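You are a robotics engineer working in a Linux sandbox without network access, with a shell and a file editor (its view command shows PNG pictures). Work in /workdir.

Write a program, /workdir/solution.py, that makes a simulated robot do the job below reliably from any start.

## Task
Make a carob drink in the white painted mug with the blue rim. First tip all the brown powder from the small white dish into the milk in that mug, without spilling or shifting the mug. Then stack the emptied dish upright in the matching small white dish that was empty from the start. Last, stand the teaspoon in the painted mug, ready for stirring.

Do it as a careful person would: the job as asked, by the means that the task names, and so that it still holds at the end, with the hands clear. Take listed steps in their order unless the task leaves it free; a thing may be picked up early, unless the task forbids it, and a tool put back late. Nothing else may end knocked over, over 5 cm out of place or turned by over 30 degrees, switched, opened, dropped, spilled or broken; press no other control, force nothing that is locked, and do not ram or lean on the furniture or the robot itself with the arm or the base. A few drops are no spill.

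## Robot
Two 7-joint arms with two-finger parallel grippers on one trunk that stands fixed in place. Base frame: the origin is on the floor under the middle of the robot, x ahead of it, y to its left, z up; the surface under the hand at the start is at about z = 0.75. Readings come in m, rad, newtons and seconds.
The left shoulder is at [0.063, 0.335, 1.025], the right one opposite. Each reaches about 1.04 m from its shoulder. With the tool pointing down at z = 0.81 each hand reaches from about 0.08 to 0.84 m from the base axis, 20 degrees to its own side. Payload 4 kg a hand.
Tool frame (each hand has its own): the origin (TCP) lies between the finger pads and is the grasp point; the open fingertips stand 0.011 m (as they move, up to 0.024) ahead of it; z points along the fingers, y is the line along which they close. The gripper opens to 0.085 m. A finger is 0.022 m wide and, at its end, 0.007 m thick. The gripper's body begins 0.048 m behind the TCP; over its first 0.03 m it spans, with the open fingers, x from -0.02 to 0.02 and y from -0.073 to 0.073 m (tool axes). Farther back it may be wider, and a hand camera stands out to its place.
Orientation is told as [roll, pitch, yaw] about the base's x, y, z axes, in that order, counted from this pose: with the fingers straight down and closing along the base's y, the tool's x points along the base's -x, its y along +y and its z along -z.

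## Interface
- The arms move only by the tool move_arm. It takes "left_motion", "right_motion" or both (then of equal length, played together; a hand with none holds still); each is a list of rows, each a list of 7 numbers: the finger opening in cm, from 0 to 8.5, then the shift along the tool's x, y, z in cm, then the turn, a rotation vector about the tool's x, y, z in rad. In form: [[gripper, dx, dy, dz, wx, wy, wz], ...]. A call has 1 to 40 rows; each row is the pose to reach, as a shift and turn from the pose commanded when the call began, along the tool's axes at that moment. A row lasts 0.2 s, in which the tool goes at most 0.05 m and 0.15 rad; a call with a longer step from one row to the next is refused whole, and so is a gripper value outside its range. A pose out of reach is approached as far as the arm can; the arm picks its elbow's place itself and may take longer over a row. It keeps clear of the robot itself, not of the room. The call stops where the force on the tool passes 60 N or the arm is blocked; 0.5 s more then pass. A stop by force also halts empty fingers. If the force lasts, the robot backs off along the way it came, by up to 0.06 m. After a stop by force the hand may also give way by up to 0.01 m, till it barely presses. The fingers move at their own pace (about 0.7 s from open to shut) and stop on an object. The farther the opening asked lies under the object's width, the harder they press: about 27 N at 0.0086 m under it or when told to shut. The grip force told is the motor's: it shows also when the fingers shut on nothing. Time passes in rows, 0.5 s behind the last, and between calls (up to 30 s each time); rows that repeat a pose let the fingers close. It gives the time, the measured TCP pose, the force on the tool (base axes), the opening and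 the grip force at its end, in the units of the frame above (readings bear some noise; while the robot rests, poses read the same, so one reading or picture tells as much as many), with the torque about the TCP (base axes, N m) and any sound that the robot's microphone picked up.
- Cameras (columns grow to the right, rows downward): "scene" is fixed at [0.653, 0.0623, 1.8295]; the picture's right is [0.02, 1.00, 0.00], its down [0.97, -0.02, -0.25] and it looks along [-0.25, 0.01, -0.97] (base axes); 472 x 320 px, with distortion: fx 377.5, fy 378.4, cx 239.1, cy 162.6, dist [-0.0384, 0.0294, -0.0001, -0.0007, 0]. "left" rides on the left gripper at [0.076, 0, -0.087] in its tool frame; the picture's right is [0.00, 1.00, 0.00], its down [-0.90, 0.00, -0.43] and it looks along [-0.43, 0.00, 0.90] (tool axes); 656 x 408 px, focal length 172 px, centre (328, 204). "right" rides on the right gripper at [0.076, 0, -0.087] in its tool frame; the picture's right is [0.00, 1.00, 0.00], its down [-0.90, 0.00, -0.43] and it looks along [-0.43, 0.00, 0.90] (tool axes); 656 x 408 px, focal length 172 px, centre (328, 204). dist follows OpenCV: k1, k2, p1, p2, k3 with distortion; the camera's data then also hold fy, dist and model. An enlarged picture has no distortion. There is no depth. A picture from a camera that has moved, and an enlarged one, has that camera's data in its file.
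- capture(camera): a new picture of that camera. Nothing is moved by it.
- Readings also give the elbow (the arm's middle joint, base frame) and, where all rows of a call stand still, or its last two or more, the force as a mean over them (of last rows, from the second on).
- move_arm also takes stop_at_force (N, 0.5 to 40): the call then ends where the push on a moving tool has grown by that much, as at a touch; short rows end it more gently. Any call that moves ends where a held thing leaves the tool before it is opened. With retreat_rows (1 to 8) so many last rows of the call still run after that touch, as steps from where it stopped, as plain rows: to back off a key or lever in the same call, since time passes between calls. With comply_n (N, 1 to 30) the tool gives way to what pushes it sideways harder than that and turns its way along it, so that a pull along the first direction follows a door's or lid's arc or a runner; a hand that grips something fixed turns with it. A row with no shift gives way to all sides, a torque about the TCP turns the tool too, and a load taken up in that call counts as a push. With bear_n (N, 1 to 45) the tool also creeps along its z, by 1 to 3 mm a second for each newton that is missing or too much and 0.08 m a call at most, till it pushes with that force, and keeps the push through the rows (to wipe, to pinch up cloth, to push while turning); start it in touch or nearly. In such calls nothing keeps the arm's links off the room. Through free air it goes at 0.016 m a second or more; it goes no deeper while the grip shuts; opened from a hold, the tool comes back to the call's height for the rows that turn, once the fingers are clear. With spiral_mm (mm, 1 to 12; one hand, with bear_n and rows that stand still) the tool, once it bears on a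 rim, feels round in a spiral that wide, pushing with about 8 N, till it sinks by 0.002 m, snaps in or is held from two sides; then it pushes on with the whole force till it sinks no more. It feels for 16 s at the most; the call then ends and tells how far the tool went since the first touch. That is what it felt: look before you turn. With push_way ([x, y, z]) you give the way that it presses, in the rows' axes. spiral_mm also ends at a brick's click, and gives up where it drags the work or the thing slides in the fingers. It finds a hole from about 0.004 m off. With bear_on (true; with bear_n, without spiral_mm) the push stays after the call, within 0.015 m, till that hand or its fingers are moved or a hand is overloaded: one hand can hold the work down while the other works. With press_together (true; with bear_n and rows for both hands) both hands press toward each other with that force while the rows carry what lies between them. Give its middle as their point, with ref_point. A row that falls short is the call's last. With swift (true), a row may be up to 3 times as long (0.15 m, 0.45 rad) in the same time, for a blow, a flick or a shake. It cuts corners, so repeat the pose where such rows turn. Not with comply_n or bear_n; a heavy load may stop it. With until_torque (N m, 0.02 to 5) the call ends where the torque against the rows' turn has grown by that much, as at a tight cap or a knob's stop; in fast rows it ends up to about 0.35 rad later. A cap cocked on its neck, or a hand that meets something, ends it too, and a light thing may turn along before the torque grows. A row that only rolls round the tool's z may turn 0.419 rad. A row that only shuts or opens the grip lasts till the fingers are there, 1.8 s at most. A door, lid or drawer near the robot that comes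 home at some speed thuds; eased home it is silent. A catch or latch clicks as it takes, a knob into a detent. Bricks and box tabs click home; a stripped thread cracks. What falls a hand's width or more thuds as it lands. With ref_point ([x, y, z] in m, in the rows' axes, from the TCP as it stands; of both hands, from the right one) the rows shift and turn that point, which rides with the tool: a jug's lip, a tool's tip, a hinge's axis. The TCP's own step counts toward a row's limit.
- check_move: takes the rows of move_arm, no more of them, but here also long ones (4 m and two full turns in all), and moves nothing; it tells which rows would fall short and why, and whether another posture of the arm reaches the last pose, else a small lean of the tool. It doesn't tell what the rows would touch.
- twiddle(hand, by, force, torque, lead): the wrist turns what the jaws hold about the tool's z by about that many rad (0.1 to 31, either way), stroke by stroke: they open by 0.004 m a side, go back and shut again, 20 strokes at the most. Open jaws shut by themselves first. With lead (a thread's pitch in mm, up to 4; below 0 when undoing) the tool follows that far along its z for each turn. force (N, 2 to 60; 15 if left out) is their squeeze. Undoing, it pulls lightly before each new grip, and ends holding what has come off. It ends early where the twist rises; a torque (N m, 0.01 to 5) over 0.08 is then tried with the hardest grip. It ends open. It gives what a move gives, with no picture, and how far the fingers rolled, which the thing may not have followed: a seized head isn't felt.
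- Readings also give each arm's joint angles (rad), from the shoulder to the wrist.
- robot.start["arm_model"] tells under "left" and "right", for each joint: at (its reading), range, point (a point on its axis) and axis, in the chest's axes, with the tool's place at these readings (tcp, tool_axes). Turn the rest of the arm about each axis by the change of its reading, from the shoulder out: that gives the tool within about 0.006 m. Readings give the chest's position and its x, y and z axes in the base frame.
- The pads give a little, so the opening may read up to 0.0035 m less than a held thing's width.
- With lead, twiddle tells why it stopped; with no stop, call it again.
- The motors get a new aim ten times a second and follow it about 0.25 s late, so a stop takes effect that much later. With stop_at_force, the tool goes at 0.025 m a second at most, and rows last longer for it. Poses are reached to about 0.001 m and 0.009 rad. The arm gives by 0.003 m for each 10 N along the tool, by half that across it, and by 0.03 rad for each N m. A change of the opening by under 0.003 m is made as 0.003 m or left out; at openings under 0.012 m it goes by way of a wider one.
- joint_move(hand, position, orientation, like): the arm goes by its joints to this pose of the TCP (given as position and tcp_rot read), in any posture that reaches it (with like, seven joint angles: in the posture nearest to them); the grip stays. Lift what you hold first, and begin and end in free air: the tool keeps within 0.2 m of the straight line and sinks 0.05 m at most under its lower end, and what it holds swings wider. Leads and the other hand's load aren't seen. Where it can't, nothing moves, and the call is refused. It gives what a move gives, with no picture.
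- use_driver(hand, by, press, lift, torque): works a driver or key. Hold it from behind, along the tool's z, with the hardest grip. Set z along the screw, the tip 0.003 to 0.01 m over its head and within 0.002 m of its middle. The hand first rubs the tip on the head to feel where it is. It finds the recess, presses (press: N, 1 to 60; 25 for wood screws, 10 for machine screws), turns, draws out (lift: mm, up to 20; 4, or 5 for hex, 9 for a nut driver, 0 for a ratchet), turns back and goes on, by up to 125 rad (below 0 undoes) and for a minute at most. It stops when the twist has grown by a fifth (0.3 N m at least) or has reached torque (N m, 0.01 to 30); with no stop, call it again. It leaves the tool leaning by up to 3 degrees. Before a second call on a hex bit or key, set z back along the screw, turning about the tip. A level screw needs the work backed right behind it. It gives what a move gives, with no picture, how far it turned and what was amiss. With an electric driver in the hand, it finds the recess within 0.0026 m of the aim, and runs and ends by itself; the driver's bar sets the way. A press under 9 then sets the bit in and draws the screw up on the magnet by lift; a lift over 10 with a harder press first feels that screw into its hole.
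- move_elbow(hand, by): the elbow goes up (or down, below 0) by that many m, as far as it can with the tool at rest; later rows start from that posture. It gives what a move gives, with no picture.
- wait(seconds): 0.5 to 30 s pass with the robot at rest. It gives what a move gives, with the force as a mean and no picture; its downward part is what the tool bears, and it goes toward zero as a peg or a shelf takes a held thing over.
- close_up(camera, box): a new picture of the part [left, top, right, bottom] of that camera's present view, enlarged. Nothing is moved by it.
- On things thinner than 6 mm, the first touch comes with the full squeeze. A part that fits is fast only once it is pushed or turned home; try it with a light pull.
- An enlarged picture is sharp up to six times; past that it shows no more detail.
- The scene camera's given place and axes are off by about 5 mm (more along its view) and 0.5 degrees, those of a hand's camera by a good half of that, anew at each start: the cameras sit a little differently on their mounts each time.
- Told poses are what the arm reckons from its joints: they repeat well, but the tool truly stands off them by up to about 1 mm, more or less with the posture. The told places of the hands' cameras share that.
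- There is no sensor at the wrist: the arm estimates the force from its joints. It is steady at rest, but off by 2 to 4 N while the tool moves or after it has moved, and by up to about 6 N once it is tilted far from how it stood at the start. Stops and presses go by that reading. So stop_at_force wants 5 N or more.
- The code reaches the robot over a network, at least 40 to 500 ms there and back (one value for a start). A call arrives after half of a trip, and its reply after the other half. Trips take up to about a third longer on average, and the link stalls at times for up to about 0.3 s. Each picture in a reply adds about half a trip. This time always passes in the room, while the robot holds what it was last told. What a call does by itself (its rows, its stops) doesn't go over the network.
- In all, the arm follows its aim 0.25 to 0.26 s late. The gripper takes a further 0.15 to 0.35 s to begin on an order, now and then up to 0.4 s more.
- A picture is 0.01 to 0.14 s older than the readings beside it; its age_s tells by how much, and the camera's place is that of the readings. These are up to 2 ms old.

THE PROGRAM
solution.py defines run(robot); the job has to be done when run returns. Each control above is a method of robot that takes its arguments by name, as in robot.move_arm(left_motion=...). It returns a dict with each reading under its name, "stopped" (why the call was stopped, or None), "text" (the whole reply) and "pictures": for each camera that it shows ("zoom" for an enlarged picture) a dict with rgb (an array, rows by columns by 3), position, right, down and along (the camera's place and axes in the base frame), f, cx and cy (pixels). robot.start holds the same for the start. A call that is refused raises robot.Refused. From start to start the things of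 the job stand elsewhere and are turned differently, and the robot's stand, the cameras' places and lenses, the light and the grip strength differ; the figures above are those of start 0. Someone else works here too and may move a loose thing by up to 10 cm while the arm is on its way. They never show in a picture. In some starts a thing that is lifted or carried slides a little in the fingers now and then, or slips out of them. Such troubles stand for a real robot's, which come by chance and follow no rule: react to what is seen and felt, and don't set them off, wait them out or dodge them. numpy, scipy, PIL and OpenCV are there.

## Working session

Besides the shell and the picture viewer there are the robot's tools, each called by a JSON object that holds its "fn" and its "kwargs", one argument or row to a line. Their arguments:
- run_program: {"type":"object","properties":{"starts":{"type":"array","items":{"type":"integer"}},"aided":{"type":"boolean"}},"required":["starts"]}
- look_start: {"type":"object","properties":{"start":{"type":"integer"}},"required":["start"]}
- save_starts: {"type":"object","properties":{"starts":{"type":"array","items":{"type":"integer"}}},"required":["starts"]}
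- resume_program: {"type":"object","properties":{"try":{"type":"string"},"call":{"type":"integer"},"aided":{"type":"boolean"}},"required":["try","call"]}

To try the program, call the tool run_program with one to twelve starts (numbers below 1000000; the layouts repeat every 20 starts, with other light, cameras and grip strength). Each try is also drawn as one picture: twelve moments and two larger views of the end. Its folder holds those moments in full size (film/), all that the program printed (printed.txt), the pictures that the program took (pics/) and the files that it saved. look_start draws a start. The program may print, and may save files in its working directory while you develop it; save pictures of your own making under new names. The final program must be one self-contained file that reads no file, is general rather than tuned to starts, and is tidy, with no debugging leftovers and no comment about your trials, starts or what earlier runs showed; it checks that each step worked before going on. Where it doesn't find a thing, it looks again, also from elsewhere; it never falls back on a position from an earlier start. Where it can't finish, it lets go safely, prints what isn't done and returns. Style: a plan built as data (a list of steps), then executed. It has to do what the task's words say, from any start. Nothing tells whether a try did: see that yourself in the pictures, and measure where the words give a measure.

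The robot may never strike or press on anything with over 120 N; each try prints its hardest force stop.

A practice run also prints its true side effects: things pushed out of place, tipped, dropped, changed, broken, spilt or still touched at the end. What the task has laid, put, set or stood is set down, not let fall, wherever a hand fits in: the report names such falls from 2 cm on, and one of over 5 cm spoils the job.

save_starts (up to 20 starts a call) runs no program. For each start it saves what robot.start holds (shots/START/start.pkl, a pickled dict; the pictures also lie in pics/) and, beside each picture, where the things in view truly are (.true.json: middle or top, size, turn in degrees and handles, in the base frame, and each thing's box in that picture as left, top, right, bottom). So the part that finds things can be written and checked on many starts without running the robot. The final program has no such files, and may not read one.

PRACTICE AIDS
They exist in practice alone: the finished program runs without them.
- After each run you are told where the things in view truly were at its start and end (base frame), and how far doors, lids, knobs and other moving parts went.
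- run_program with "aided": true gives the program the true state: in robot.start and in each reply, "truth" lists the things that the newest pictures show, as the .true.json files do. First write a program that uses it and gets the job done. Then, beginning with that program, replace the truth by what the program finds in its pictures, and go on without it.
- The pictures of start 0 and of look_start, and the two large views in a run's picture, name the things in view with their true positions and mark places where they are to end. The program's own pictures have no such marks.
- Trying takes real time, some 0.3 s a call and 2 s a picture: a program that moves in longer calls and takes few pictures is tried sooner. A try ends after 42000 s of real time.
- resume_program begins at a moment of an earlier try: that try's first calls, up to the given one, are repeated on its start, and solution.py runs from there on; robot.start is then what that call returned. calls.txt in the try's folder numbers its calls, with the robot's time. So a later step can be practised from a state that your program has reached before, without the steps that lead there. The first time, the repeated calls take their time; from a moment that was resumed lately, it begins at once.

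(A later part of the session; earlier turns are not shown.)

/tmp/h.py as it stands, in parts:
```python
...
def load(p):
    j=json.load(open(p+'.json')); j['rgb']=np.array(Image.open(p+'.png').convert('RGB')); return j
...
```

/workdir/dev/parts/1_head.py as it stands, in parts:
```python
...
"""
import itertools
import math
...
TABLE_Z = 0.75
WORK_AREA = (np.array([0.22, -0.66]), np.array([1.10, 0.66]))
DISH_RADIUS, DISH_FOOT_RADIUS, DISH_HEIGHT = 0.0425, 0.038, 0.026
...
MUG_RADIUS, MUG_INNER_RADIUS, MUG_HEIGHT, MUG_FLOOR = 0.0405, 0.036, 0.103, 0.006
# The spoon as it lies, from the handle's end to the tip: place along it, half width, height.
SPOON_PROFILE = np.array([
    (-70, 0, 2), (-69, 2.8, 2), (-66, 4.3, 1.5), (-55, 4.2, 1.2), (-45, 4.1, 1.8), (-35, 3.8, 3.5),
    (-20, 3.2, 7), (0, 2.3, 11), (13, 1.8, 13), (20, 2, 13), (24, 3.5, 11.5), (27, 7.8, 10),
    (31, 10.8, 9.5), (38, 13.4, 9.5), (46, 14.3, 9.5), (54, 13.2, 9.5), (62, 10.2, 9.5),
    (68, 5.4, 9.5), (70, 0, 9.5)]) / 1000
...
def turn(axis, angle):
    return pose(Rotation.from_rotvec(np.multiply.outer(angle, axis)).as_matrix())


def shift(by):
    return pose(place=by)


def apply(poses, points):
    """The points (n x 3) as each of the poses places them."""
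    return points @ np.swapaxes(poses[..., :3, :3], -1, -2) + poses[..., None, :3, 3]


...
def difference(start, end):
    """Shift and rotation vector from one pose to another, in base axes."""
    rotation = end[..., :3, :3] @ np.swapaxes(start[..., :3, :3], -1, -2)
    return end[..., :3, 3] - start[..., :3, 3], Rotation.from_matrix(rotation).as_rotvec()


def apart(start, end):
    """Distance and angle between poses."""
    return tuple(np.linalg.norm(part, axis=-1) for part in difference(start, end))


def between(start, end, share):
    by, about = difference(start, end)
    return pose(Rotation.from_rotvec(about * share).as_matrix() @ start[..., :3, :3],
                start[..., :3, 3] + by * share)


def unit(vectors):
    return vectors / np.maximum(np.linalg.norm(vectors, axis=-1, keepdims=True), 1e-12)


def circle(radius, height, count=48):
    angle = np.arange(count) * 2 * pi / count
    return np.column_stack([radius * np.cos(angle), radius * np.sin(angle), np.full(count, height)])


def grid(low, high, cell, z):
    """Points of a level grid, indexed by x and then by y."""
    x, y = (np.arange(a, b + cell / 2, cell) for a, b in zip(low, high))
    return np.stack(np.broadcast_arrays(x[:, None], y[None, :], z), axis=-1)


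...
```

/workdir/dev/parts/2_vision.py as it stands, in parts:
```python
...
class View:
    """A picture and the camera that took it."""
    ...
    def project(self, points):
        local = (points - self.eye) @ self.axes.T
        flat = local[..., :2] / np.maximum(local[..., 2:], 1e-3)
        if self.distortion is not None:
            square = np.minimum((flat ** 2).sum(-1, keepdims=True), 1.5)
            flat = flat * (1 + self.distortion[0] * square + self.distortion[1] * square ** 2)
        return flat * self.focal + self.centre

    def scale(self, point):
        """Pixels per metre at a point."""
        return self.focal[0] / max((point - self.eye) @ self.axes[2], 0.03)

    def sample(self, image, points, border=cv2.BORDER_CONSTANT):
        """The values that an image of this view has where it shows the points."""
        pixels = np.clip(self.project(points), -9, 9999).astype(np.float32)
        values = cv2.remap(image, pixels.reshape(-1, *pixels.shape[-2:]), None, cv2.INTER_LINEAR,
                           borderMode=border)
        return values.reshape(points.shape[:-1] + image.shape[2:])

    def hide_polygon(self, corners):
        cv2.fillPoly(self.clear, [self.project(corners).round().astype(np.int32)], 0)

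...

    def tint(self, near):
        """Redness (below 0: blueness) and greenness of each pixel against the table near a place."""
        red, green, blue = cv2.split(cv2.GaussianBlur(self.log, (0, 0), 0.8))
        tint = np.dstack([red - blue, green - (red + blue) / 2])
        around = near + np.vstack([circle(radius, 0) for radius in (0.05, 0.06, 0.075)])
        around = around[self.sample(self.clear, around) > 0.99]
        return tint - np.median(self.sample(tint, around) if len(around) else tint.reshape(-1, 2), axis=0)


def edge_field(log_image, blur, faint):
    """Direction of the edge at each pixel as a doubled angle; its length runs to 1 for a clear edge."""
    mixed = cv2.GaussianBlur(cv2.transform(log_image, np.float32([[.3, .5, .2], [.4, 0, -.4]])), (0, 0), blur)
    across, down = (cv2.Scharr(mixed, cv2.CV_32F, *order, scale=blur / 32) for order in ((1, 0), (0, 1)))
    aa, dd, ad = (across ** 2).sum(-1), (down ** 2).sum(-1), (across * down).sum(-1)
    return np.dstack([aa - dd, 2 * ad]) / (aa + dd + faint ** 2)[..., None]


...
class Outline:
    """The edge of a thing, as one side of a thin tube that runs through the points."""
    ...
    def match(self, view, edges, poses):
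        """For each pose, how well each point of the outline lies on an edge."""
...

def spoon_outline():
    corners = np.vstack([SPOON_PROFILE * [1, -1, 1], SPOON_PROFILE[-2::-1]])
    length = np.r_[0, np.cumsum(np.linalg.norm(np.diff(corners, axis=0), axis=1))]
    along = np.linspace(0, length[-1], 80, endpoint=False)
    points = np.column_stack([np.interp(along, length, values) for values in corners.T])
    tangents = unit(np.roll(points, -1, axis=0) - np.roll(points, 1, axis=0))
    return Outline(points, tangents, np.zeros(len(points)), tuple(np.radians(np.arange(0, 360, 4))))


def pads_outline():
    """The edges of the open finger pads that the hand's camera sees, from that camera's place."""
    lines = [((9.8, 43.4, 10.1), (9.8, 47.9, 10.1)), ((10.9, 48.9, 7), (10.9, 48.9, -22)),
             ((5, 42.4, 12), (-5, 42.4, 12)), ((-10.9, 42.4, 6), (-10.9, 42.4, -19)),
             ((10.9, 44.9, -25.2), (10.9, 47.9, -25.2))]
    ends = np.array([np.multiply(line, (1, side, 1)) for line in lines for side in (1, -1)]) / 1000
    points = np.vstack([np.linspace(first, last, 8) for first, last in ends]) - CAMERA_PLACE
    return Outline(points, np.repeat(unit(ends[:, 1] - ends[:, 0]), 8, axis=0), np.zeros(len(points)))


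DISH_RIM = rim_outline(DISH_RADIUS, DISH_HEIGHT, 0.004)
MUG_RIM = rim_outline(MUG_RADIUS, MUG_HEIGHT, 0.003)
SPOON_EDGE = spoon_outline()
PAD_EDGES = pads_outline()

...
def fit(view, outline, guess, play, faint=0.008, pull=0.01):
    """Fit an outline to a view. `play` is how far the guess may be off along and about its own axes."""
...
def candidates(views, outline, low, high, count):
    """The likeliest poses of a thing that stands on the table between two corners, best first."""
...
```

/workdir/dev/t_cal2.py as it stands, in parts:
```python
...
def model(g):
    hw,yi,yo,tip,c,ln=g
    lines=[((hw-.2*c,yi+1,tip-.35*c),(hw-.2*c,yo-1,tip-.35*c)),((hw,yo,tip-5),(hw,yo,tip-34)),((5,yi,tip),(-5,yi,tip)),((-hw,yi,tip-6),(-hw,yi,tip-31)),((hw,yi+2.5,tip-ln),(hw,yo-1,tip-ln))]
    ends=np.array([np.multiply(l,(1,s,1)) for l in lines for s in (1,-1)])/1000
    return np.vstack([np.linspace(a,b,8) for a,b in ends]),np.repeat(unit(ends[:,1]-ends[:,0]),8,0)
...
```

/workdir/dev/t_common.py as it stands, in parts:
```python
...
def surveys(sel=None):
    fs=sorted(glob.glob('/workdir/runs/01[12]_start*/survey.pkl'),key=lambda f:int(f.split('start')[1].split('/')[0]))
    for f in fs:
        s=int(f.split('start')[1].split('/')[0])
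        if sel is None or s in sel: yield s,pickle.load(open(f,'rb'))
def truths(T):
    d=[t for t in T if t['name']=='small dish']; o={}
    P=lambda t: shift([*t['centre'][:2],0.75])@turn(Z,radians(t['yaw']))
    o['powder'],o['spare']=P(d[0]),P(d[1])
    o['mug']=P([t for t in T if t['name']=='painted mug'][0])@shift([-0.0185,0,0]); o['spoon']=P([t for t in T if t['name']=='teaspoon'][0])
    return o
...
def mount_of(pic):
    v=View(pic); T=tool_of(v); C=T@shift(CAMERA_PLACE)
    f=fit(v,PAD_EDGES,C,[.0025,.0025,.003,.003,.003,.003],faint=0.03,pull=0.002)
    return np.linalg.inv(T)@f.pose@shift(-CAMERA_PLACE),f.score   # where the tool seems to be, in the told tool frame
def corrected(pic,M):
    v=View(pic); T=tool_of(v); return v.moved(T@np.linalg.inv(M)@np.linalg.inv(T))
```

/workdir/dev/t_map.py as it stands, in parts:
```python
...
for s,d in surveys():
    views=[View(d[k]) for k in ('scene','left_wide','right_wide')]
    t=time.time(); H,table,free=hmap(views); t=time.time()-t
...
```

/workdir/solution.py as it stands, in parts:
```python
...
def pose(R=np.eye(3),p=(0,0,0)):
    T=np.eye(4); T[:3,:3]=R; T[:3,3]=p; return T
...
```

View /workdir/pics/handle_mask.png

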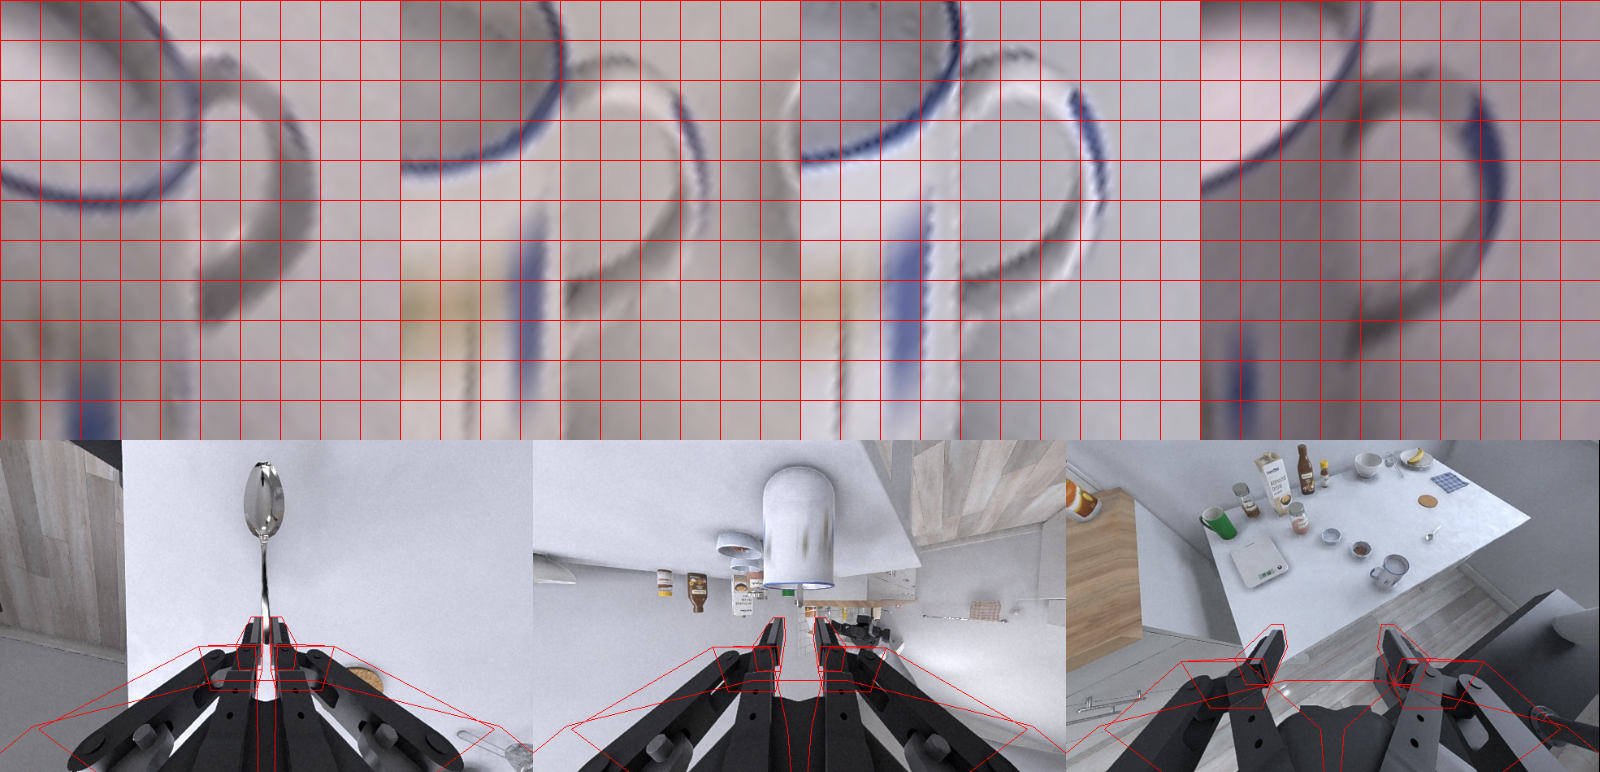

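```bash
cd /workdir; python3 - <<'E'
p='dev/parts/2_vision.py'; s=open(p).read()
a=s.index('    def hide_polygon'); b=s.index('    def tint')
s=s[:a]+'''    def hide_hull(self, corners):
        cv2.fillConvexPoly(self.clear, cv2.convexHull(self.project(corners).round().astype(np.int32)), 0)

    def hide_spheres(self, centres, radii):
        for centre, radius in zip(centres, radii):
            if (centre - self.eye) @ self.axes[2] > radius:
                ray = unit(centre - self.eye)
                side = unit(np.cross(ray, self.axes[0]))
                self.hide_hull(centre + circle(radius, 0, 16) @ [side, np.cross(ray, side), ray])

    def bare(self):
        """An image that is 1 where the view shows a wide plain surface, such as the table."""
        plain = (np.linalg.norm(edge_field(self.log, 1.2, 0.02), axis=-1) < 0.5).astype(np.uint8)
        plain = cv2.morphologyEx(plain, cv2.MORPH_OPEN, cv2.getStructuringElement(cv2.MORPH_ELLIPSE, (7, 7)))
        _, labels, stats, _ = cv2.connectedComponentsWithStats(plain, connectivity=4)
        wide = plain * (stats[labels, cv2.CC_STAT_AREA] > 0.015 * plain.size)
        return cv2.dilate(wide, np.ones((3, 3), np.uint8)) * self.clear

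'''+s[b:]
a=s.index('def spoon_outline'); b=s.index('def pads_outline')
s=s[:a]+'''def curve_outline(corners, count, tube=0.0, headings=(0.0,)):
    """An outline of evenly spaced points along a line through the corners; of a tube, both sides."""
    length = np.r_[0, np.cumsum(np.linalg.norm(np.diff(corners, axis=0), axis=1))]
    along = np.linspace(0, length[-1], count)
    points = np.column_stack([np.interp(along, length, values) for values in corners.T])
    return Outline(points, unit(np.gradient(points, axis=0)), tube * (-1.0) ** np.arange(count), headings)


'''+s[b:]
s=s.replace("SPOON_EDGE = spoon_outline()\n","""MUG_HANDLE = curve_outline(HANDLE_LINE, 48, 0.0045, ALL_ROUND)
SPOON_EDGE = curve_outline(np.vstack([SPOON_PROFILE * [1, -1, 1], SPOON_PROFILE[-2::-1]]), 80, 0, ALL_ROUND)
""").replace("DISH_RIM = rim_outline","ALL_ROUND = tuple(np.radians(np.arange(0, 360, 4)))\nDISH_RIM = rim_outline")
s+='''def height_map(views):
    """How high things may stand on each cell of the work area: up to where a camera sees past them."""
    masks = [view.bare() for view in views]
    seen_past = np.array([sum(view.sample(mask, grid(*WORK_AREA, MAP_CELL, TABLE_Z + z)) > 0.5
                              for view, mask in zip(views, masks)) for z in np.arange(0, 0.22, MAP_CELL)])
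    regions, _ = ndimage.label(ndimage.binary_erosion(seen_past[0] >= 2, np.ones((3, 3))))
    table = (regions == 1 + np.bincount(regions.ravel(), minlength=2)[1:].argmax()).astype(np.uint8)
    if table.any():
        cv2.fillConvexPoly(table, cv2.convexHull(cv2.findNonZero(table)), 1)
    behind_front_edge = np.maximum.accumulate(table, axis=0)
    return np.logical_and.accumulate(seen_past == 0).sum(0) * MAP_CELL * behind_front_edge


'''
open(p,'w').write(s)
p='dev/parts/1_head.py'; s=open(p).read()
s=s.replace("# The spoon as it lies","""HANDLE_LINE = np.array([(46, 0, 89), (55, 0, 91), (65, 0, 86), (71, 0, 75), (73, 0, 62), (70, 0, 50),
                        (62, 0, 42), (48, 0, 34)]) / 1000
# The spoon as it lies""").replace("\nDISH_RADIUS,","MAP_CELL = 0.008\n\nDISH_RADIUS,")
open(p,'w').write(s)
E
cat > dev/parts/3_things.py <<'E'
# ---------------------------------------------------------------------------- the things

def redness(view, place, points):
    """How much redder than the table the view is at those points of a thing that it shows."""
    points = apply(place, points)
    points = points[view.sample(view.clear, points) > 0.99]
    if not len(points):
        return np.zeros(1)
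    return view.sample(view.redness(np.r_[place[:2, 3], TABLE_Z]), points)


def brown_share(view, place):
    floor = np.vstack([circle(radius, 0.012, int(radius * 2000)) for radius in np.arange(0.002, 0.024, 0.003)])
    return (redness(view, place, floor) > BROWN).mean()


def white_rim(view, place):
    return abs(np.median(redness(view, place, DISH_RIM.points))) < 0.1


def looks_like_full_dish(view, place):
    return white_rim(view, place) and brown_share(view, place) > 0.08


def looks_like_empty_dish(view, place):
    return white_rim(view, place) and brown_share(view, place) < 0.04


def looks_like_mug(view, place):
    return np.percentile(redness(view, place, MUG_RIM.points), 30) < -0.03


def looks_like_spoon(view, place):
    """Bare table all round it tells the spoon from the edge of something larger."""
    around = SPOON_EDGE.points + 0.016 * np.cross(SPOON_EDGE.tangents, Z)
    around = apply(place, around)
    return view.sample(view.bare(), around).sum() > 0.6 * view.sample(view.clear, around).sum()


@dataclass(eq=False)
class Thing:
    name: str
    outline: Outline
    looks_right: callable
    posts: list  # upright cylinders that it fills as it stands: x, radius, height
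    spheres: np.ndarray = None  # what it fills in a hand: x, y, z, radius
    pose: np.ndarray = None  # where it was last seen

    def play(self, by):
        """Room for a fit of the thing as it stands on the table."""
        return [by, by, 0, 0, 0, 10 * by * (len(self.outline.headings) > 1)]


def make_things():
    ring = np.column_stack([circle(0.028, DISH_HEIGHT / 2, 8), np.full(8, 0.018)])
    row = np.array([(x, 0, 0.007, radius) for x, radius in
                    ((-0.03, 0.008), (-0.01, 0.008), (0.012, 0.009), (0.036, 0.015), (0.056, 0.015))])
    dish = [(0, DISH_RADIUS, DISH_HEIGHT)]
    return {
        "mug": Thing("painted mug", MUG_RIM, looks_like_mug,
                     [(0, MUG_RADIUS, MUG_HEIGHT), (0.052, 0.012, 0.096), (0.068, 0.012, 0.09)]),
        "dish": Thing("powder dish", DISH_RIM, looks_like_full_dish, dish, ring),
        "spare": Thing("empty dish", DISH_RIM, looks_like_empty_dish, dish),
        "spoon": Thing("teaspoon", SPOON_EDGE, looks_like_spoon,
                       [(x, 0.016, 0.014) for x in np.linspace(-0.056, 0.056, 5)], row)}


def search(thing, views, area=WORK_AREA, taken=()):
    """The pose at which the views agree best on the thing, apart from the places taken; or None."""
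    best, best_score = None, GOOD_FIT
    for guess in candidates(views, thing.outline, *area, count=4):
        if any(apart(guess, other)[0] < 0.05 for other in taken):
            continue
        fits = [(fit(view, thing.outline, guess, thing.play(0.005)), view) for view in views]
        fits = sorted((pair for pair in fits if pair[0].seen > 0.5), key=lambda pair: -pair[0].score)[:2]
        if fits and all(thing.looks_right(view, found.pose) for found, view in fits):
            score = np.mean([found.score for found, _ in fits])
            if score > best_score and fits[-1][0].score > 0.8 * GOOD_FIT:
                best, best_score = max(fits, key=lambda pair: pair[1].scale(guess[:3, 3]))[0].pose, score
    return best


def turned_to_handle(views, mug):
    """The mug's pose with its x axis through the handle."""
    turns = turn(Z, np.array(MUG_HANDLE.headings))
    score = np.zeros(len(turns))
    for view in views:
        rim = fit(view, MUG_RIM, mug, [0.005, 0.005, 0, 0, 0, 0]).pose
        edges = edge_field(view.log, 0.9, 0.012) * view.clear[..., None]
        view = copy.copy(view)
        view.clear = view.clear.copy()
        view.hide_hull(apply(rim, np.vstack([circle(MUG_RADIUS + 0.004, z) for z in (0, MUG_HEIGHT)])))
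        beside = view.sample(view.clear, apply(rim @ turns, MUG_HANDLE.points))
        score += ((MUG_HANDLE.match(view, edges, rim @ turns) - 0.2) * beside).mean(1)
    return mug @ turns[score.argmax()]


E
python3 - <<'E'
p='/workdir/dev/parts/2_vision.py'; s=open(p).read()
a=s.index('    def tint'); b=s.index('def edge_field')
s=s[:a]+'''    def redness(self, near):
        """An image of how much redder (below 0: bluer) the view is than the table near a place."""
        red, _, blue = cv2.split(cv2.GaussianBlur(self.log, (0, 0), 0.8))
        around = near + np.vstack([circle(radius, 0) for radius in (0.05, 0.06, 0.075)])
        around = around[self.sample(self.clear, around) > 0.99]
        return red - blue - np.median(self.sample(red - blue, around) if len(around) else red - blue)


'''+s[b:]
open(p,'w').write(s)
p='/workdir/dev/parts/1_head.py'; s=open(p).read()
s=s.replace("import itertools","import copy\nimport itertools").replace("MAP_CELL = 0.008\n","MAP_CELL = 0.008\nGOOD_FIT = 0.6  # least match of an outline, from 0 to 1\nBROWN = 0.22  # least log ratio of red to blue of the powder, against the table\n")
open(p,'w').write(s)
E
cat > dev/t_search.py <<'E'
exec(open('/workdir/dev/t_common.py').read())
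sel=[int(a) for a in sys.argv[1:]] or None
out={}
for s,d in surveys(sel):
    T=truths(d['truth']); T['dish']=T['powder']; t=time.time()
    views=[View(d['scene'])]+[corrected(d[h+'_wide'],mount_of(d[h+'_fingers0'])[0]) for h in ('left','right')]
    line=f'{s:2d}'; taken=[]
    for k,th in make_things().items():
        P=search(th,views,taken=taken)
        if P is None: line+=f' |{k} NONE'; continue
        taken.append(P)
        if k=='mug': P=turned_to_handle(views,P)
        line+=f' |{k} {apart(P,T[k])[0]*1000:.0f}mm'+(f' {math.degrees(apart(P,T[k])[1]):.0f}deg' if k in('mug','spoon') else '')
    print(line,f'{time.time()-t:.0f}s',flush=True)
E
export OMP_NUM_THREADS=1 OPENBLAS_NUM_THREADS=1; (python3 dev/t_search.py 0 1 2 3 4 5 6 7 8 9 > /tmp/a.txt 2>&1 & python3 dev/t_search.py 10 11 12 13 14 15 16 17 18 19 > /tmp/b.txt 2>&1; wait); cat /tmp/a.txt /tmp/b.txt
```

```text
 0 |mug 2mm 0deg |dish 9mm |spare 1mm |spoon 3mm 1deg 15s
 1 |mug 5mm 4deg |dish 7mm |spare 8mm |spoon 3mm 0deg 13s
 2 |mug 1mm 1deg |dish 5mm |spare 2mm |spoon 2mm 2deg 15s
 3 |mug 2mm 2deg |dish 5mm |spare 2mm |spoon 5mm 0deg 14s
 4 |mug 4mm 1deg |dish 3mm |spare 5mm |spoon 3mm 0deg 15s
 5 |mug 3mm 1deg |dish 2mm |spare 5mm |spoon NONE 16s
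 6 |mug 5mm 5deg |dish 3mm |spare 4mm |spoon 2mm 0deg 15s
 7 |mug 1mm 1deg |dish 3mm |spare 5mm |spoon NONE 14s
 8 |mug 6mm 0deg |dish 2mm |spare 3mm |spoon 7mm 2deg 14s
 9 |mug 5mm 1deg |dish 3mm |spare 4mm |spoon 5mm 1deg 13s
10 |mug 1mm 1deg |dish 1mm |spare 3mm |spoon 2mm 1deg 15s
11 |mug 2mm 0deg |dish 4mm |spare 4mm |spoon 0mm 1deg 14s
12 |mug 4mm 2deg |dish 4mm |spare 2mm |spoon 5mm 0deg 16s
13 |mug 3mm 2deg |dish 2mm |spare 2mm |spoon 1mm 1deg 15s
14 |mug 4mm 2deg |dish 2mm |spare 2mm |spoon 4mm 1deg 13s
15 |mug 3mm 2deg |dish 4mm |spare 8mm |spoon 2mm 1deg 14s
16 |mug 5mm 4deg |dish 3mm |spare 4mm |spoon 4mm 1deg 15s
17 |mug 1mm 2deg |dish 3mm |spare 2mm |spoon 2mm 0deg 14s
18 |mug 5mm 1deg |dish 4mm |spare 5mm |spoon 2mm 1deg 14s
19 |mug 3mm 1deg |dish 3mm |spare 4mm |spoon 1mm 1deg 13s
```

```bash
cd /workdir; cat > /tmp/sp.py <<'E'
exec(open('/workdir/dev/t_common.py').read())
for s,d in surveys([int(a) for a in sys.argv[1:]]):
    T=truths(d['truth'])
    views=[View(d[k]) for k in ('scene','left_wide','right_wide')]
    line=f'{s:2d}'
    for c in candidates(views,SPOON_EDGE,*WORK_AREA,4):
        F=[fit(v,SPOON_EDGE,c,[.005,.005,0,0,0,.05]) for v in views]
        if sorted(f.score for f in F)[1]<.55: continue
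        line+=' |'+('TRUE' if apart(c,T['spoon'])[0]<.02 else f'{c[1,3]:.1f}')
        for v,f in zip(views,F):
            around=apply(f.pose,SPOON_EDGE.points+0.014*np.cross(SPOON_EDGE.tangents,Z))
            e=np.linalg.norm(v.sample(edge_field(v.log,1.0,0.02),around),axis=-1).mean()
            line+=f' {f.score*100:.0f}/{e*100:.0f}'
    print(line,flush=True)
E
export OMP_NUM_THREADS=1 OPENBLAS_NUM_THREADS=1; (python3 /tmp/sp.py 0 1 2 3 4 5 6 7 8 9 > /tmp/a.txt 2>&1 & python3 /tmp/sp.py 10 11 12 13 14 15 16 17 18 19 > /tmp/b.txt 2>&1; wait); cat /tmp/a.txt /tmp/b.txt
```

```text
 0 |TRUE 77/46 74/33 83/26 |0.4 66/64 53/35 71/44 |0.4 72/49 64/28 54/60 |-0.0 60/27 48/16 58/15
 1 |TRUE 51/39 70/28 82/38 |-0.5 68/48 51/54 69/44 |0.5 71/49 65/15 75/75 |0.5 74/45 63/14 75/81
 2 |TRUE 59/49 82/35 70/36 |0.5 53/8 76/44 70/59 |-0.0 67/51 55/14 44/17
 3 |TRUE 75/41 64/32 83/33 |-0.6 72/46 55/51 71/42 |0.4 70/43 60/18 75/70 |0.4 73/44 61/29 75/77
 4 |TRUE 74/39 75/29 76/34 |0.5 61/56 75/48 66/66 |0.4 75/60 64/10 71/71 |0.4 74/61 59/26 70/84
 5 |TRUE 66/36 79/26 79/39 |0.5 68/45 63/30 75/79 |0.5 69/40 65/11 74/73 |-0.5 66/50 58/48 68/52
 6 |TRUE 72/51 85/22 84/28 |0.5 76/47 66/13 71/70 |0.5 74/52 61/28 72/70 |0.5 56/67 68/64 64/59
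 7 |TRUE 66/39 66/20 83/20 |0.4 0/0 64/18 80/73 |-0.6 73/39 53/70 64/43 |0.4 21/2 62/24 74/76
 8 |TRUE 74/43 54/34 75/33 |-0.5 68/46 57/58 63/45
 9 |0.5 74/50 62/15 77/70 |TRUE 68/46 72/29 68/33 |0.5 72/40 65/33 76/79 |-0.5 67/47 56/59 71/42
10 |TRUE 78/34 40/56 76/41 |0.4 43/8 73/44 70/55 |0.3 67/16 54/11 72/72 |0.1 69/60 56/12 40/14
11 |TRUE 62/43 79/28 79/34 |0.4 74/60 65/9 77/69 |0.4 72/60 62/21 74/75 |0.4 65/48 68/40 64/54
12 |TRUE 68/36 72/35 88/33 |0.4 78/21 61/10 81/66 |-0.6 68/51 60/45 71/45 |-0.5 66/62 55/65 65/40
13 |TRUE 76/41 73/27 75/35 |0.4 80/46 60/10 71/65 |-0.2 72/19 59/16 58/14 |-0.3 65/12 61/12 59/12
14 |TRUE 70/47 76/36 83/30 |-0.4 64/27 61/19 63/24 |0.4 80/71 60/26 73/72 |-0.2 61/15 66/15 64/22
15 |TRUE 53/39 63/26 83/36 |0.5 69/22 64/18 79/77 |-0.5 64/56 63/42 69/39 |0.5 60/31 61/38 75/80
16 |TRUE 79/43 63/37 80/34 |0.4 71/36 62/17 76/74 |0.4 66/30 55/13 74/63 |0.4 70/44 63/34 66/67
17 |TRUE 81/44 45/45 86/34 |0.4 79/35 63/15 77/71 |0.4 73/42 63/29 74/73 |-0.0 68/31 52/16 55/17
18 |TRUE 65/40 74/29 85/37 |-0.5 67/52 58/47 68/46 |-0.6 79/50 66/28 56/43 |0.5 52/3 65/13 75/72
19 |-0.6 66/52 52/60 68/49 |TRUE 58/48 67/18 86/19 |0.4 69/43 65/28 71/69 |0.4 73/17 63/9 76/74
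```

```bash
cd /workdir; python3 - <<'E'
p='dev/parts/3_things.py'; s=open(p).read()
a=s.index('def looks_like_spoon'); b=s.index('@dataclass(eq=False)')
s=s[:a]+'''def looks_like_spoon(view, place):
    """Steel has no colour of its own."""
    return abs(np.median(redness(view, place, SPOON_PROFILE * [1, 0, 1]))) < BROWN


'''+s[b:]
a=s.index('def search('); b=s.index('def turned_to_handle')
s=s[:a]+s[b:]
open(p,'w').write(s)
E
cat > dev/parts/4_arm.py <<'E'
# ---------------------------------------------------------------------------- the robot

class Setback(Exception):
    """A step did not go as meant, and may be tried again."""


class Chain:
    """The kinematics of one arm, for many postures at once."""

    def __init__(self, model, chest):
        self.chest, self.tool = chest, pose(np.transpose(model["tool_axes"]), model["tcp"])
        self.rest, self.points = np.array(model["at"]), np.array(model["point"])
        self.axes = unit(np.array(model["axis"]))
        self.low, self.high = np.transpose(model["range"])

    def place(self, joints):
        """The tool's pose, and a point and the axis of each joint."""
        frame, points, axes = self.chest, [], []
        for angle, point, axis in zip((joints - self.rest).T, self.points, self.axes):
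            rotation = turn(axis, angle)
            rotation[:, :3, 3] = point - rotation[:, :3, :3] @ point
            frame = frame @ rotation
            points.append(frame[:, :3, :3] @ point + frame[:, :3, 3])
            axes.append(frame[:, :3, :3] @ axis)
        return frame @ self.tool, np.stack(points, 1), np.stack(axes, 1)

    def advance(self, joints, goal):
        """Postures a step nearer to the goal by the least joint motion, and where their joints were."""
        tool, points, axes = self.place(joints)
        error = np.hstack([goal[:, :3, 3] - tool[:, :3, 3],
                           np.cross(tool[:, :3, :3], goal[:, :3, :3], axis=1).sum(2) / 2])
        columns = np.concatenate([np.cross(axes, tool[:, None, :3, 3] - points), axes], axis=2)
        jacobian = np.swapaxes(columns, 1, 2)
        off_limits = 0.5 * (np.clip(joints, self.low + 0.22, self.high - 0.22) - joints)[..., None]
        rest = np.linalg.solve(jacobian @ columns + 2e-4 * np.eye(6), error[..., None] - jacobian @ off_limits)
        change = (off_limits + columns @ rest)[..., 0]
        change /= np.maximum(abs(change).max(1, keepdims=True) / 0.4, 1)
        return np.clip(joints + change, self.low + 0.03, self.high - 0.03), points


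def arm_spheres(tool, joint_points):
    """Centres and radii of spheres that cover the hand, the forearm and the upper arm."""
    shoulder, elbow, wrist = (joint_points[..., None, index, :] for index in (1, 3, 5))
    share = np.linspace(0.2, 1, 5)[:, None]
    centres = [apply(tool, HAND[:, :3]), wrist + (elbow - wrist) * share, elbow + (shoulder - elbow) * share]
    return np.concatenate(centres, axis=-2), np.r_[HAND[:, 3], np.full(10, 0.06)]


def gripper_hulls(opening):
    """Corners of convex pieces that cover what the hand's camera sees of its own gripper."""
    tip, inner = FINGER_TIP - 0.012 * (opening / WIDE_OPEN) ** 2, opening / 2
    sections = [(0.012, inner - 0.001, inner + 0.009, tip + 0.001),
                (0.012, inner - 0.001, inner + 0.016, tip - 0.036),
                (0.02, inner, inner + 0.035, tip - 0.046), (0.02, 0, 0.06, -0.046), (0.022, 0, 0.075, -0.075)]
    for side in (1, -1):
        rings = [list(itertools.product((x, -x), (side * near, side * far), [z])) for x, near, far, z in sections]
        yield from (np.array(first + second) for first, second in zip(rings, rings[1:]))


class Camera:
    def __init__(self, robot, name, arm=None):
        self.robot, self.name, self.arm = robot, name, arm
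        picture = robot.start.get("pictures", {}).get(name) or robot.capture(camera=name)["pictures"][name]
        self.whole = View(picture).moved(np.linalg.inv(self.carrier()))
        self.correction = np.eye(4)  # from where the camera is said to sit on its carrier to where it does

    def carrier(self):
        return self.arm.measured if self.arm else np.eye(4)

    def take(self, box=None):
        """A view of the part [left, top, right, bottom] of the camera's field, or of all of it."""
        if box is None:
            picture = self.robot.capture(camera=self.name)["pictures"][self.name]
        else:
            picture = self.robot.close_up(camera=self.name, box=[int(edge) for edge in box])["pictures"]["zoom"]
        return View(picture).moved(self.carrier() @ self.correction @ np.linalg.inv(self.carrier()))

    def frame(self, points, margin):
        """The box that holds the points with a margin; None where they lie out of the field."""
        view = copy.copy(self.whole).moved(self.carrier())
        pixels = view.project(points)
        if ((pixels > 0) & (pixels < view.size)).all(1).mean() < 0.3:
            return None
        pixels = np.clip(pixels, 0, view.size)
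        extent = np.ptp(pixels, axis=0) + 2 * margin * view.scale(points.mean(0))
        size = view.size * np.clip((extent / view.size).max(), 1 / 6, 1)
        corner = np.clip((pixels.min(0) + pixels.max(0) - size) / 2, 0, view.size - size)
        return np.r_[corner, corner + size].round()


class Arm:
    def __init__(self, robot, name):
        self.robot, self.name, self.side = robot, name, 1 if name == "left" else -1
        start = robot.start
        self.chain = Chain(start["arm_model"][name],
                           pose(np.transpose(start["chest axes"]), start["chest position"]))
        self.read(start)
        self.commanded, self.opening = self.measured, min(self.width, WIDE_OPEN)
        self.held = None  # the thing in the fingers
        self.hold = None  # its pose in the tool frame
        self.camera = Camera(robot, name, self)

    def read(self, reply):
        rotation = Rotation.from_euler("xyz", reply[f"{self.name}_tcp_rot"]).as_matrix()
        self.measured = pose(rotation @ np.diag([-1, 1, -1]), reply[f"{self.name}_position"])
        self.joints = np.array(reply[f"{self.name}_joint angles"])
        self.width = reply[f"{self.name}_grip_width"]

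    def spheres(self):
        return arm_spheres(self.measured, self.chain.place(self.joints[None])[1][0])

    def rows(self, poses):
        relative = np.linalg.inv(self.commanded) @ np.array(poses)
        rows = np.column_stack([np.full(len(poses), self.opening * 100), relative[:, :3, 3] * 100,
                                Rotation.from_matrix(relative[:, :3, :3]).as_rotvec()])
        return {f"{self.name}_motion": rows.round(5).tolist()}

    def can_follow(self, poses):
        """Ask the robot about as much of a path as one question holds."""
        distance, angle = apart(np.array([self.commanded, *poses[:-1]]), np.array(poses))
        count = min(40, ((distance.cumsum() < 3.9) & (angle.cumsum() < 3.9 * pi)).sum())
        return "fall short" not in self.robot.check_move(**self.rows(poses[:count]))["text"]

    def follow(self, poses, pace=BRISK, **options):
        """Move through the poses. True if a touch that was asked for ended the move."""
        steps = []
        for start, end in zip([self.commanded, *poses], poses):
            count = max(1, math.ceil(max(np.divide(apart(start, end), pace)) - 1e-6))
            steps += [between(start, end, index / count) for index in range(1, count + 1)]
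        for first in range(0, len(steps), 40):
            part = steps[first:first + 40]
            reply = self.robot.move_arm(**self.rows(part), **options)
            self.read(reply)
            distance, angle = apart(part[-1], self.measured)
            stopped = reply["stopped"] or ""
            short = distance > 0.007 or angle > 0.04
            self.commanded = self.measured if stopped or short else part[-1]
            if self.held:
                self.held.pose = self.measured @ self.hold
                if self.width < EMPTY_GRIP:
                    lost, self.held = self.held, None
                    raise Setback(f"the {lost.name} slipped out of the fingers")
            if "stop_at_force" in options and "as was asked" in stopped:
                return True
            if short:
                raise Setback(f"the {self.name} hand stopped {distance:.3f} m and {angle:.2f} rad short")
        return False

    def rise(self, by, pace=GENTLE):
        self.follow([shift(by * Z) @ self.commanded], pace)

    def touch_down(self, at_most):
        """Lower the hand till it feels something. False if it never does."""
        return self.follow([shift(-at_most * Z) @ self.commanded], CREEPING, stop_at_force=5)

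    def set_fingers(self, opening):
        self.opening = opening
        self.follow([self.commanded])

    def let_go(self):
        self.held = None
        self.set_fingers(AJAR)


E
cat > dev/parts/5_planner.py <<'E'
# ---------------------------------------------------------------------------- choosing motions

@dataclass
class Motion:
    """A family of tool paths: path(hold, *choice) for each choice, where `hold` is the thing in the tool."""
    path: callable
    choices: tuple  # the values that each parameter may take
    dislike: callable = lambda *choice: 0.0
    target: Thing = None  # what the fingertips and the held thing are meant to come close to


@dataclass
class Route:
    """A way for an arm through some motions."""
    arm: Arm
    hold: np.ndarray
    cost: float
    joints: np.ndarray  # the posture at its end
    legs: tuple = ()  # for each motion, the choice and the poses, of which the first two lead up to it

    def end(self):
        return self.legs[-1][1][-1] if self.legs else self.arm.commanded


class Surroundings:
    """What an arm has to keep clear of."""

    def __init__(self, clutter, things, other_arm):
        self.clutter, self.things, self.other_arm = clutter, things, other_arm.spheres()

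    def gaps(self, centres, radii, delicate, target):
        """Gaps of spheres to what is surely there, and to the clutter. The first few may near the target."""
        height = centres[..., 2] - TABLE_Z
        sure = height.copy()
        sure[:, :delicate] = np.inf
        for thing in self.things:
            first = delicate if thing is target else 0
            for x, radius, top in thing.posts:
                offset = centres[:, first:, :2] - (thing.pose @ [x, 0, 0, 1])[:2]
                beside = np.hypot(offset[..., 0], offset[..., 1]) - radius
                distance = np.hypot(np.maximum(beside, 0), np.maximum(
                    centres[:, first:, 2] - thing.pose[2, 3] - top, 0))
                sure[:, first:] = np.minimum(sure[:, first:], distance)
        others, other_radii = self.other_arm
        nearest = cdist(centres[:, ::3].reshape(-1, 3), others[::2]) - other_radii[::2] - 0.03
        sure[:, ::3] = np.minimum(sure[:, ::3], nearest.min(1).reshape(len(sure), -1))
        cells = np.round((centres - [*WORK_AREA[0], TABLE_Z]) / MAP_CELL).astype(int)
        loose = self.clutter[tuple(np.moveaxis(np.clip(cells, 0, np.array(self.clutter.shape) - 1), -1, 0))]
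        return np.stack([sure - radii, loose - radii])


def rehearse(chain, joints, paths, load, gaps):
    """Play tool paths through. Gives the cost of each (infinite if it fails) and the last postures.

    `load` holds the spheres of the carried thing in the tool frame, for each path.
    """
    joints, cost, strain = joints.copy(), np.zeros(len(paths)), np.zeros(len(paths))
    radii = np.r_[load[0, :, 3], arm_spheres(np.eye(4), np.zeros((7, 3)))[1]]
    least = np.full((2, len(paths), len(radii)), np.inf)
    alive = np.arange(len(paths))
    for index in range(1, paths.shape[1]):
        start, end = paths[alive, index - 1], paths[alive, index]
        by, about = difference(start, end)
        count = math.ceil(max(abs(by).max() / 0.03, np.linalg.norm(about, axis=1).max() / 0.15))
        for share in [*np.linspace(0, 1, count + 1)[1:], 1]:
            tool = pose(Rotation.from_rotvec(about * share).as_matrix() @ start[:, :3, :3],
                        start[:, :3, 3] + by * share)
            moved, joint_points = chain.advance(joints[alive], tool)
            cost[alive] += 0.15 * np.linalg.norm(moved - joints[alive], axis=1)
            joints[alive] = moved
            # Joint limits are shunned, and so is a straight wrist, where the arm's choice is hard to foresee.
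            room = np.column_stack([moved - chain.low, chain.high - moved, abs(moved[:, 5]) + 0.05])
            strain[alive] = np.maximum(strain[alive], 5 * (np.maximum(1 - room / 0.45, 0) ** 2).sum(1))
            centres = np.concatenate([apply(tool, load[alive, :, :3]), arm_spheres(tool, joint_points)[0]], axis=1)
            least[:, alive] = np.minimum(least[:, alive], gaps(centres, radii, load.shape[1] + 2))
        distance, angle = apart(chain.place(joints[alive])[0], end)
        alive = alive[(distance < 0.004) & (angle < 0.03) & (least[0, alive].min(1) > 0)]
        if not len(alive):
            break
    crowding = np.maximum(1 - least / (0.012 + 0.5 * radii), 0) ** 2
    total = np.full(len(paths), np.inf)
    total[alive] = (cost + strain + 4 * crowding.sum((0, 2)))[alive]
    return total, joints


def extend(routes, motion, thing, surroundings):
    """The cheapest ways to go on from these routes of one arm through one more motion."""
    choices = np.array(list(itertools.product(*motion.choices)))
    paths, origins = [], []
    for number, route in enumerate(routes):
        start = route.end()
        path = np.stack(np.broadcast_arrays(*motion.path(route.hold, *choices.T)), axis=1)
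        swing = difference(start, path[:, 0])[1][:, 2]
        # The hand turns to the motion's first pose the short way round or, if that is far, the long way.
        for extra, rows in ((0 * swing, np.arange(len(path))),
                            (-2 * pi * np.sign(swing), np.flatnonzero(abs(swing) > pi / 2))):
            lead = [np.broadcast_to(start, path[:, 0].shape)]
            for share in (1 / 3, 2 / 3):
                lead.append(between(start, path[:, 0], share))
                lead[-1][:, :3, :3] = turn(Z, extra * share)[:, :3, :3] @ lead[-1][:, :3, :3]
            paths.append(np.concatenate([np.stack(lead, axis=1), path], axis=1)[rows])
            origins += [(number, row) for row in rows]
    paths, (parents, rows) = np.concatenate(paths), np.transpose(origins)
    spheres = thing.spheres if thing else np.zeros((0, 4))
    loads = np.array([np.column_stack([apply(route.hold, spheres[:, :3]), spheres[:, 3]]) for route in routes])
    cost, joints = rehearse(routes[0].arm.chain, np.array([route.joints for route in routes])[parents], paths,
                            loads[parents], partial(surroundings.gaps, target=motion.target))
    cost += np.array([route.cost for route in routes])[parents] + motion.dislike(*choices[rows].T)
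    kept, children = [], Counter()
    for index in np.argsort(cost)[:np.isfinite(cost).sum()]:
        children[parents[index]] += 1
        if len(kept) < BEAM and children[parents[index]] <= max(3, 2 * BEAM / len(routes)):
            route = routes[parents[index]]
            kept.append(replace(route, cost=cost[index], joints=joints[index],
                                legs=route.legs + ((choices[rows[index]], paths[index, 1:]),)))
    return kept


def best_routes(job, arms, thing, holds, motions):
    """Routes through the motions, best first; `holds` lists (cost, pose of the thing in the tool)."""
    standing = [other for other in job.things.values() if other is not thing and other.pose is not None]
    found = []
    for arm in arms:
        surroundings = Surroundings(job.clutter, standing, job.other(arm))
        routes = [Route(arm, hold, cost, arm.joints) for cost, hold in holds]
        for motion in motions:
            routes = routes and extend(routes, motion, thing, surroundings)
        found += routes
    return sorted(found, key=lambda route: route.cost)


def begin(job, arms, thing, holds, motions):
    """Choose the best route that the robot confirms, and go to the first pose of its first motion."""
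    for route in best_routes(job, arms, thing, holds, motions):
        if route.arm.can_follow([step for _, poses in route.legs for step in poses]):
            choice, poses = route.legs[0]
            if not route.arm.held:
                route.arm.opening = AJAR
            route.arm.follow(poses[:3], CARRYING if route.arm.held else BRISK)
            return route.arm, route.hold, choice
    raise Setback("no clear way is within reach")


E
cat > dev/build.sh <<'E'
#!/bin/sh
cd /workdir; cat dev/parts/*.py > solution.py
[ -n "$1" ] && cat dev/$1.py >> solution.py
python3 -m py_compile solution.py && wc -l solution.py
E
chmod +x dev/build.sh
```

```text
(no output)
```

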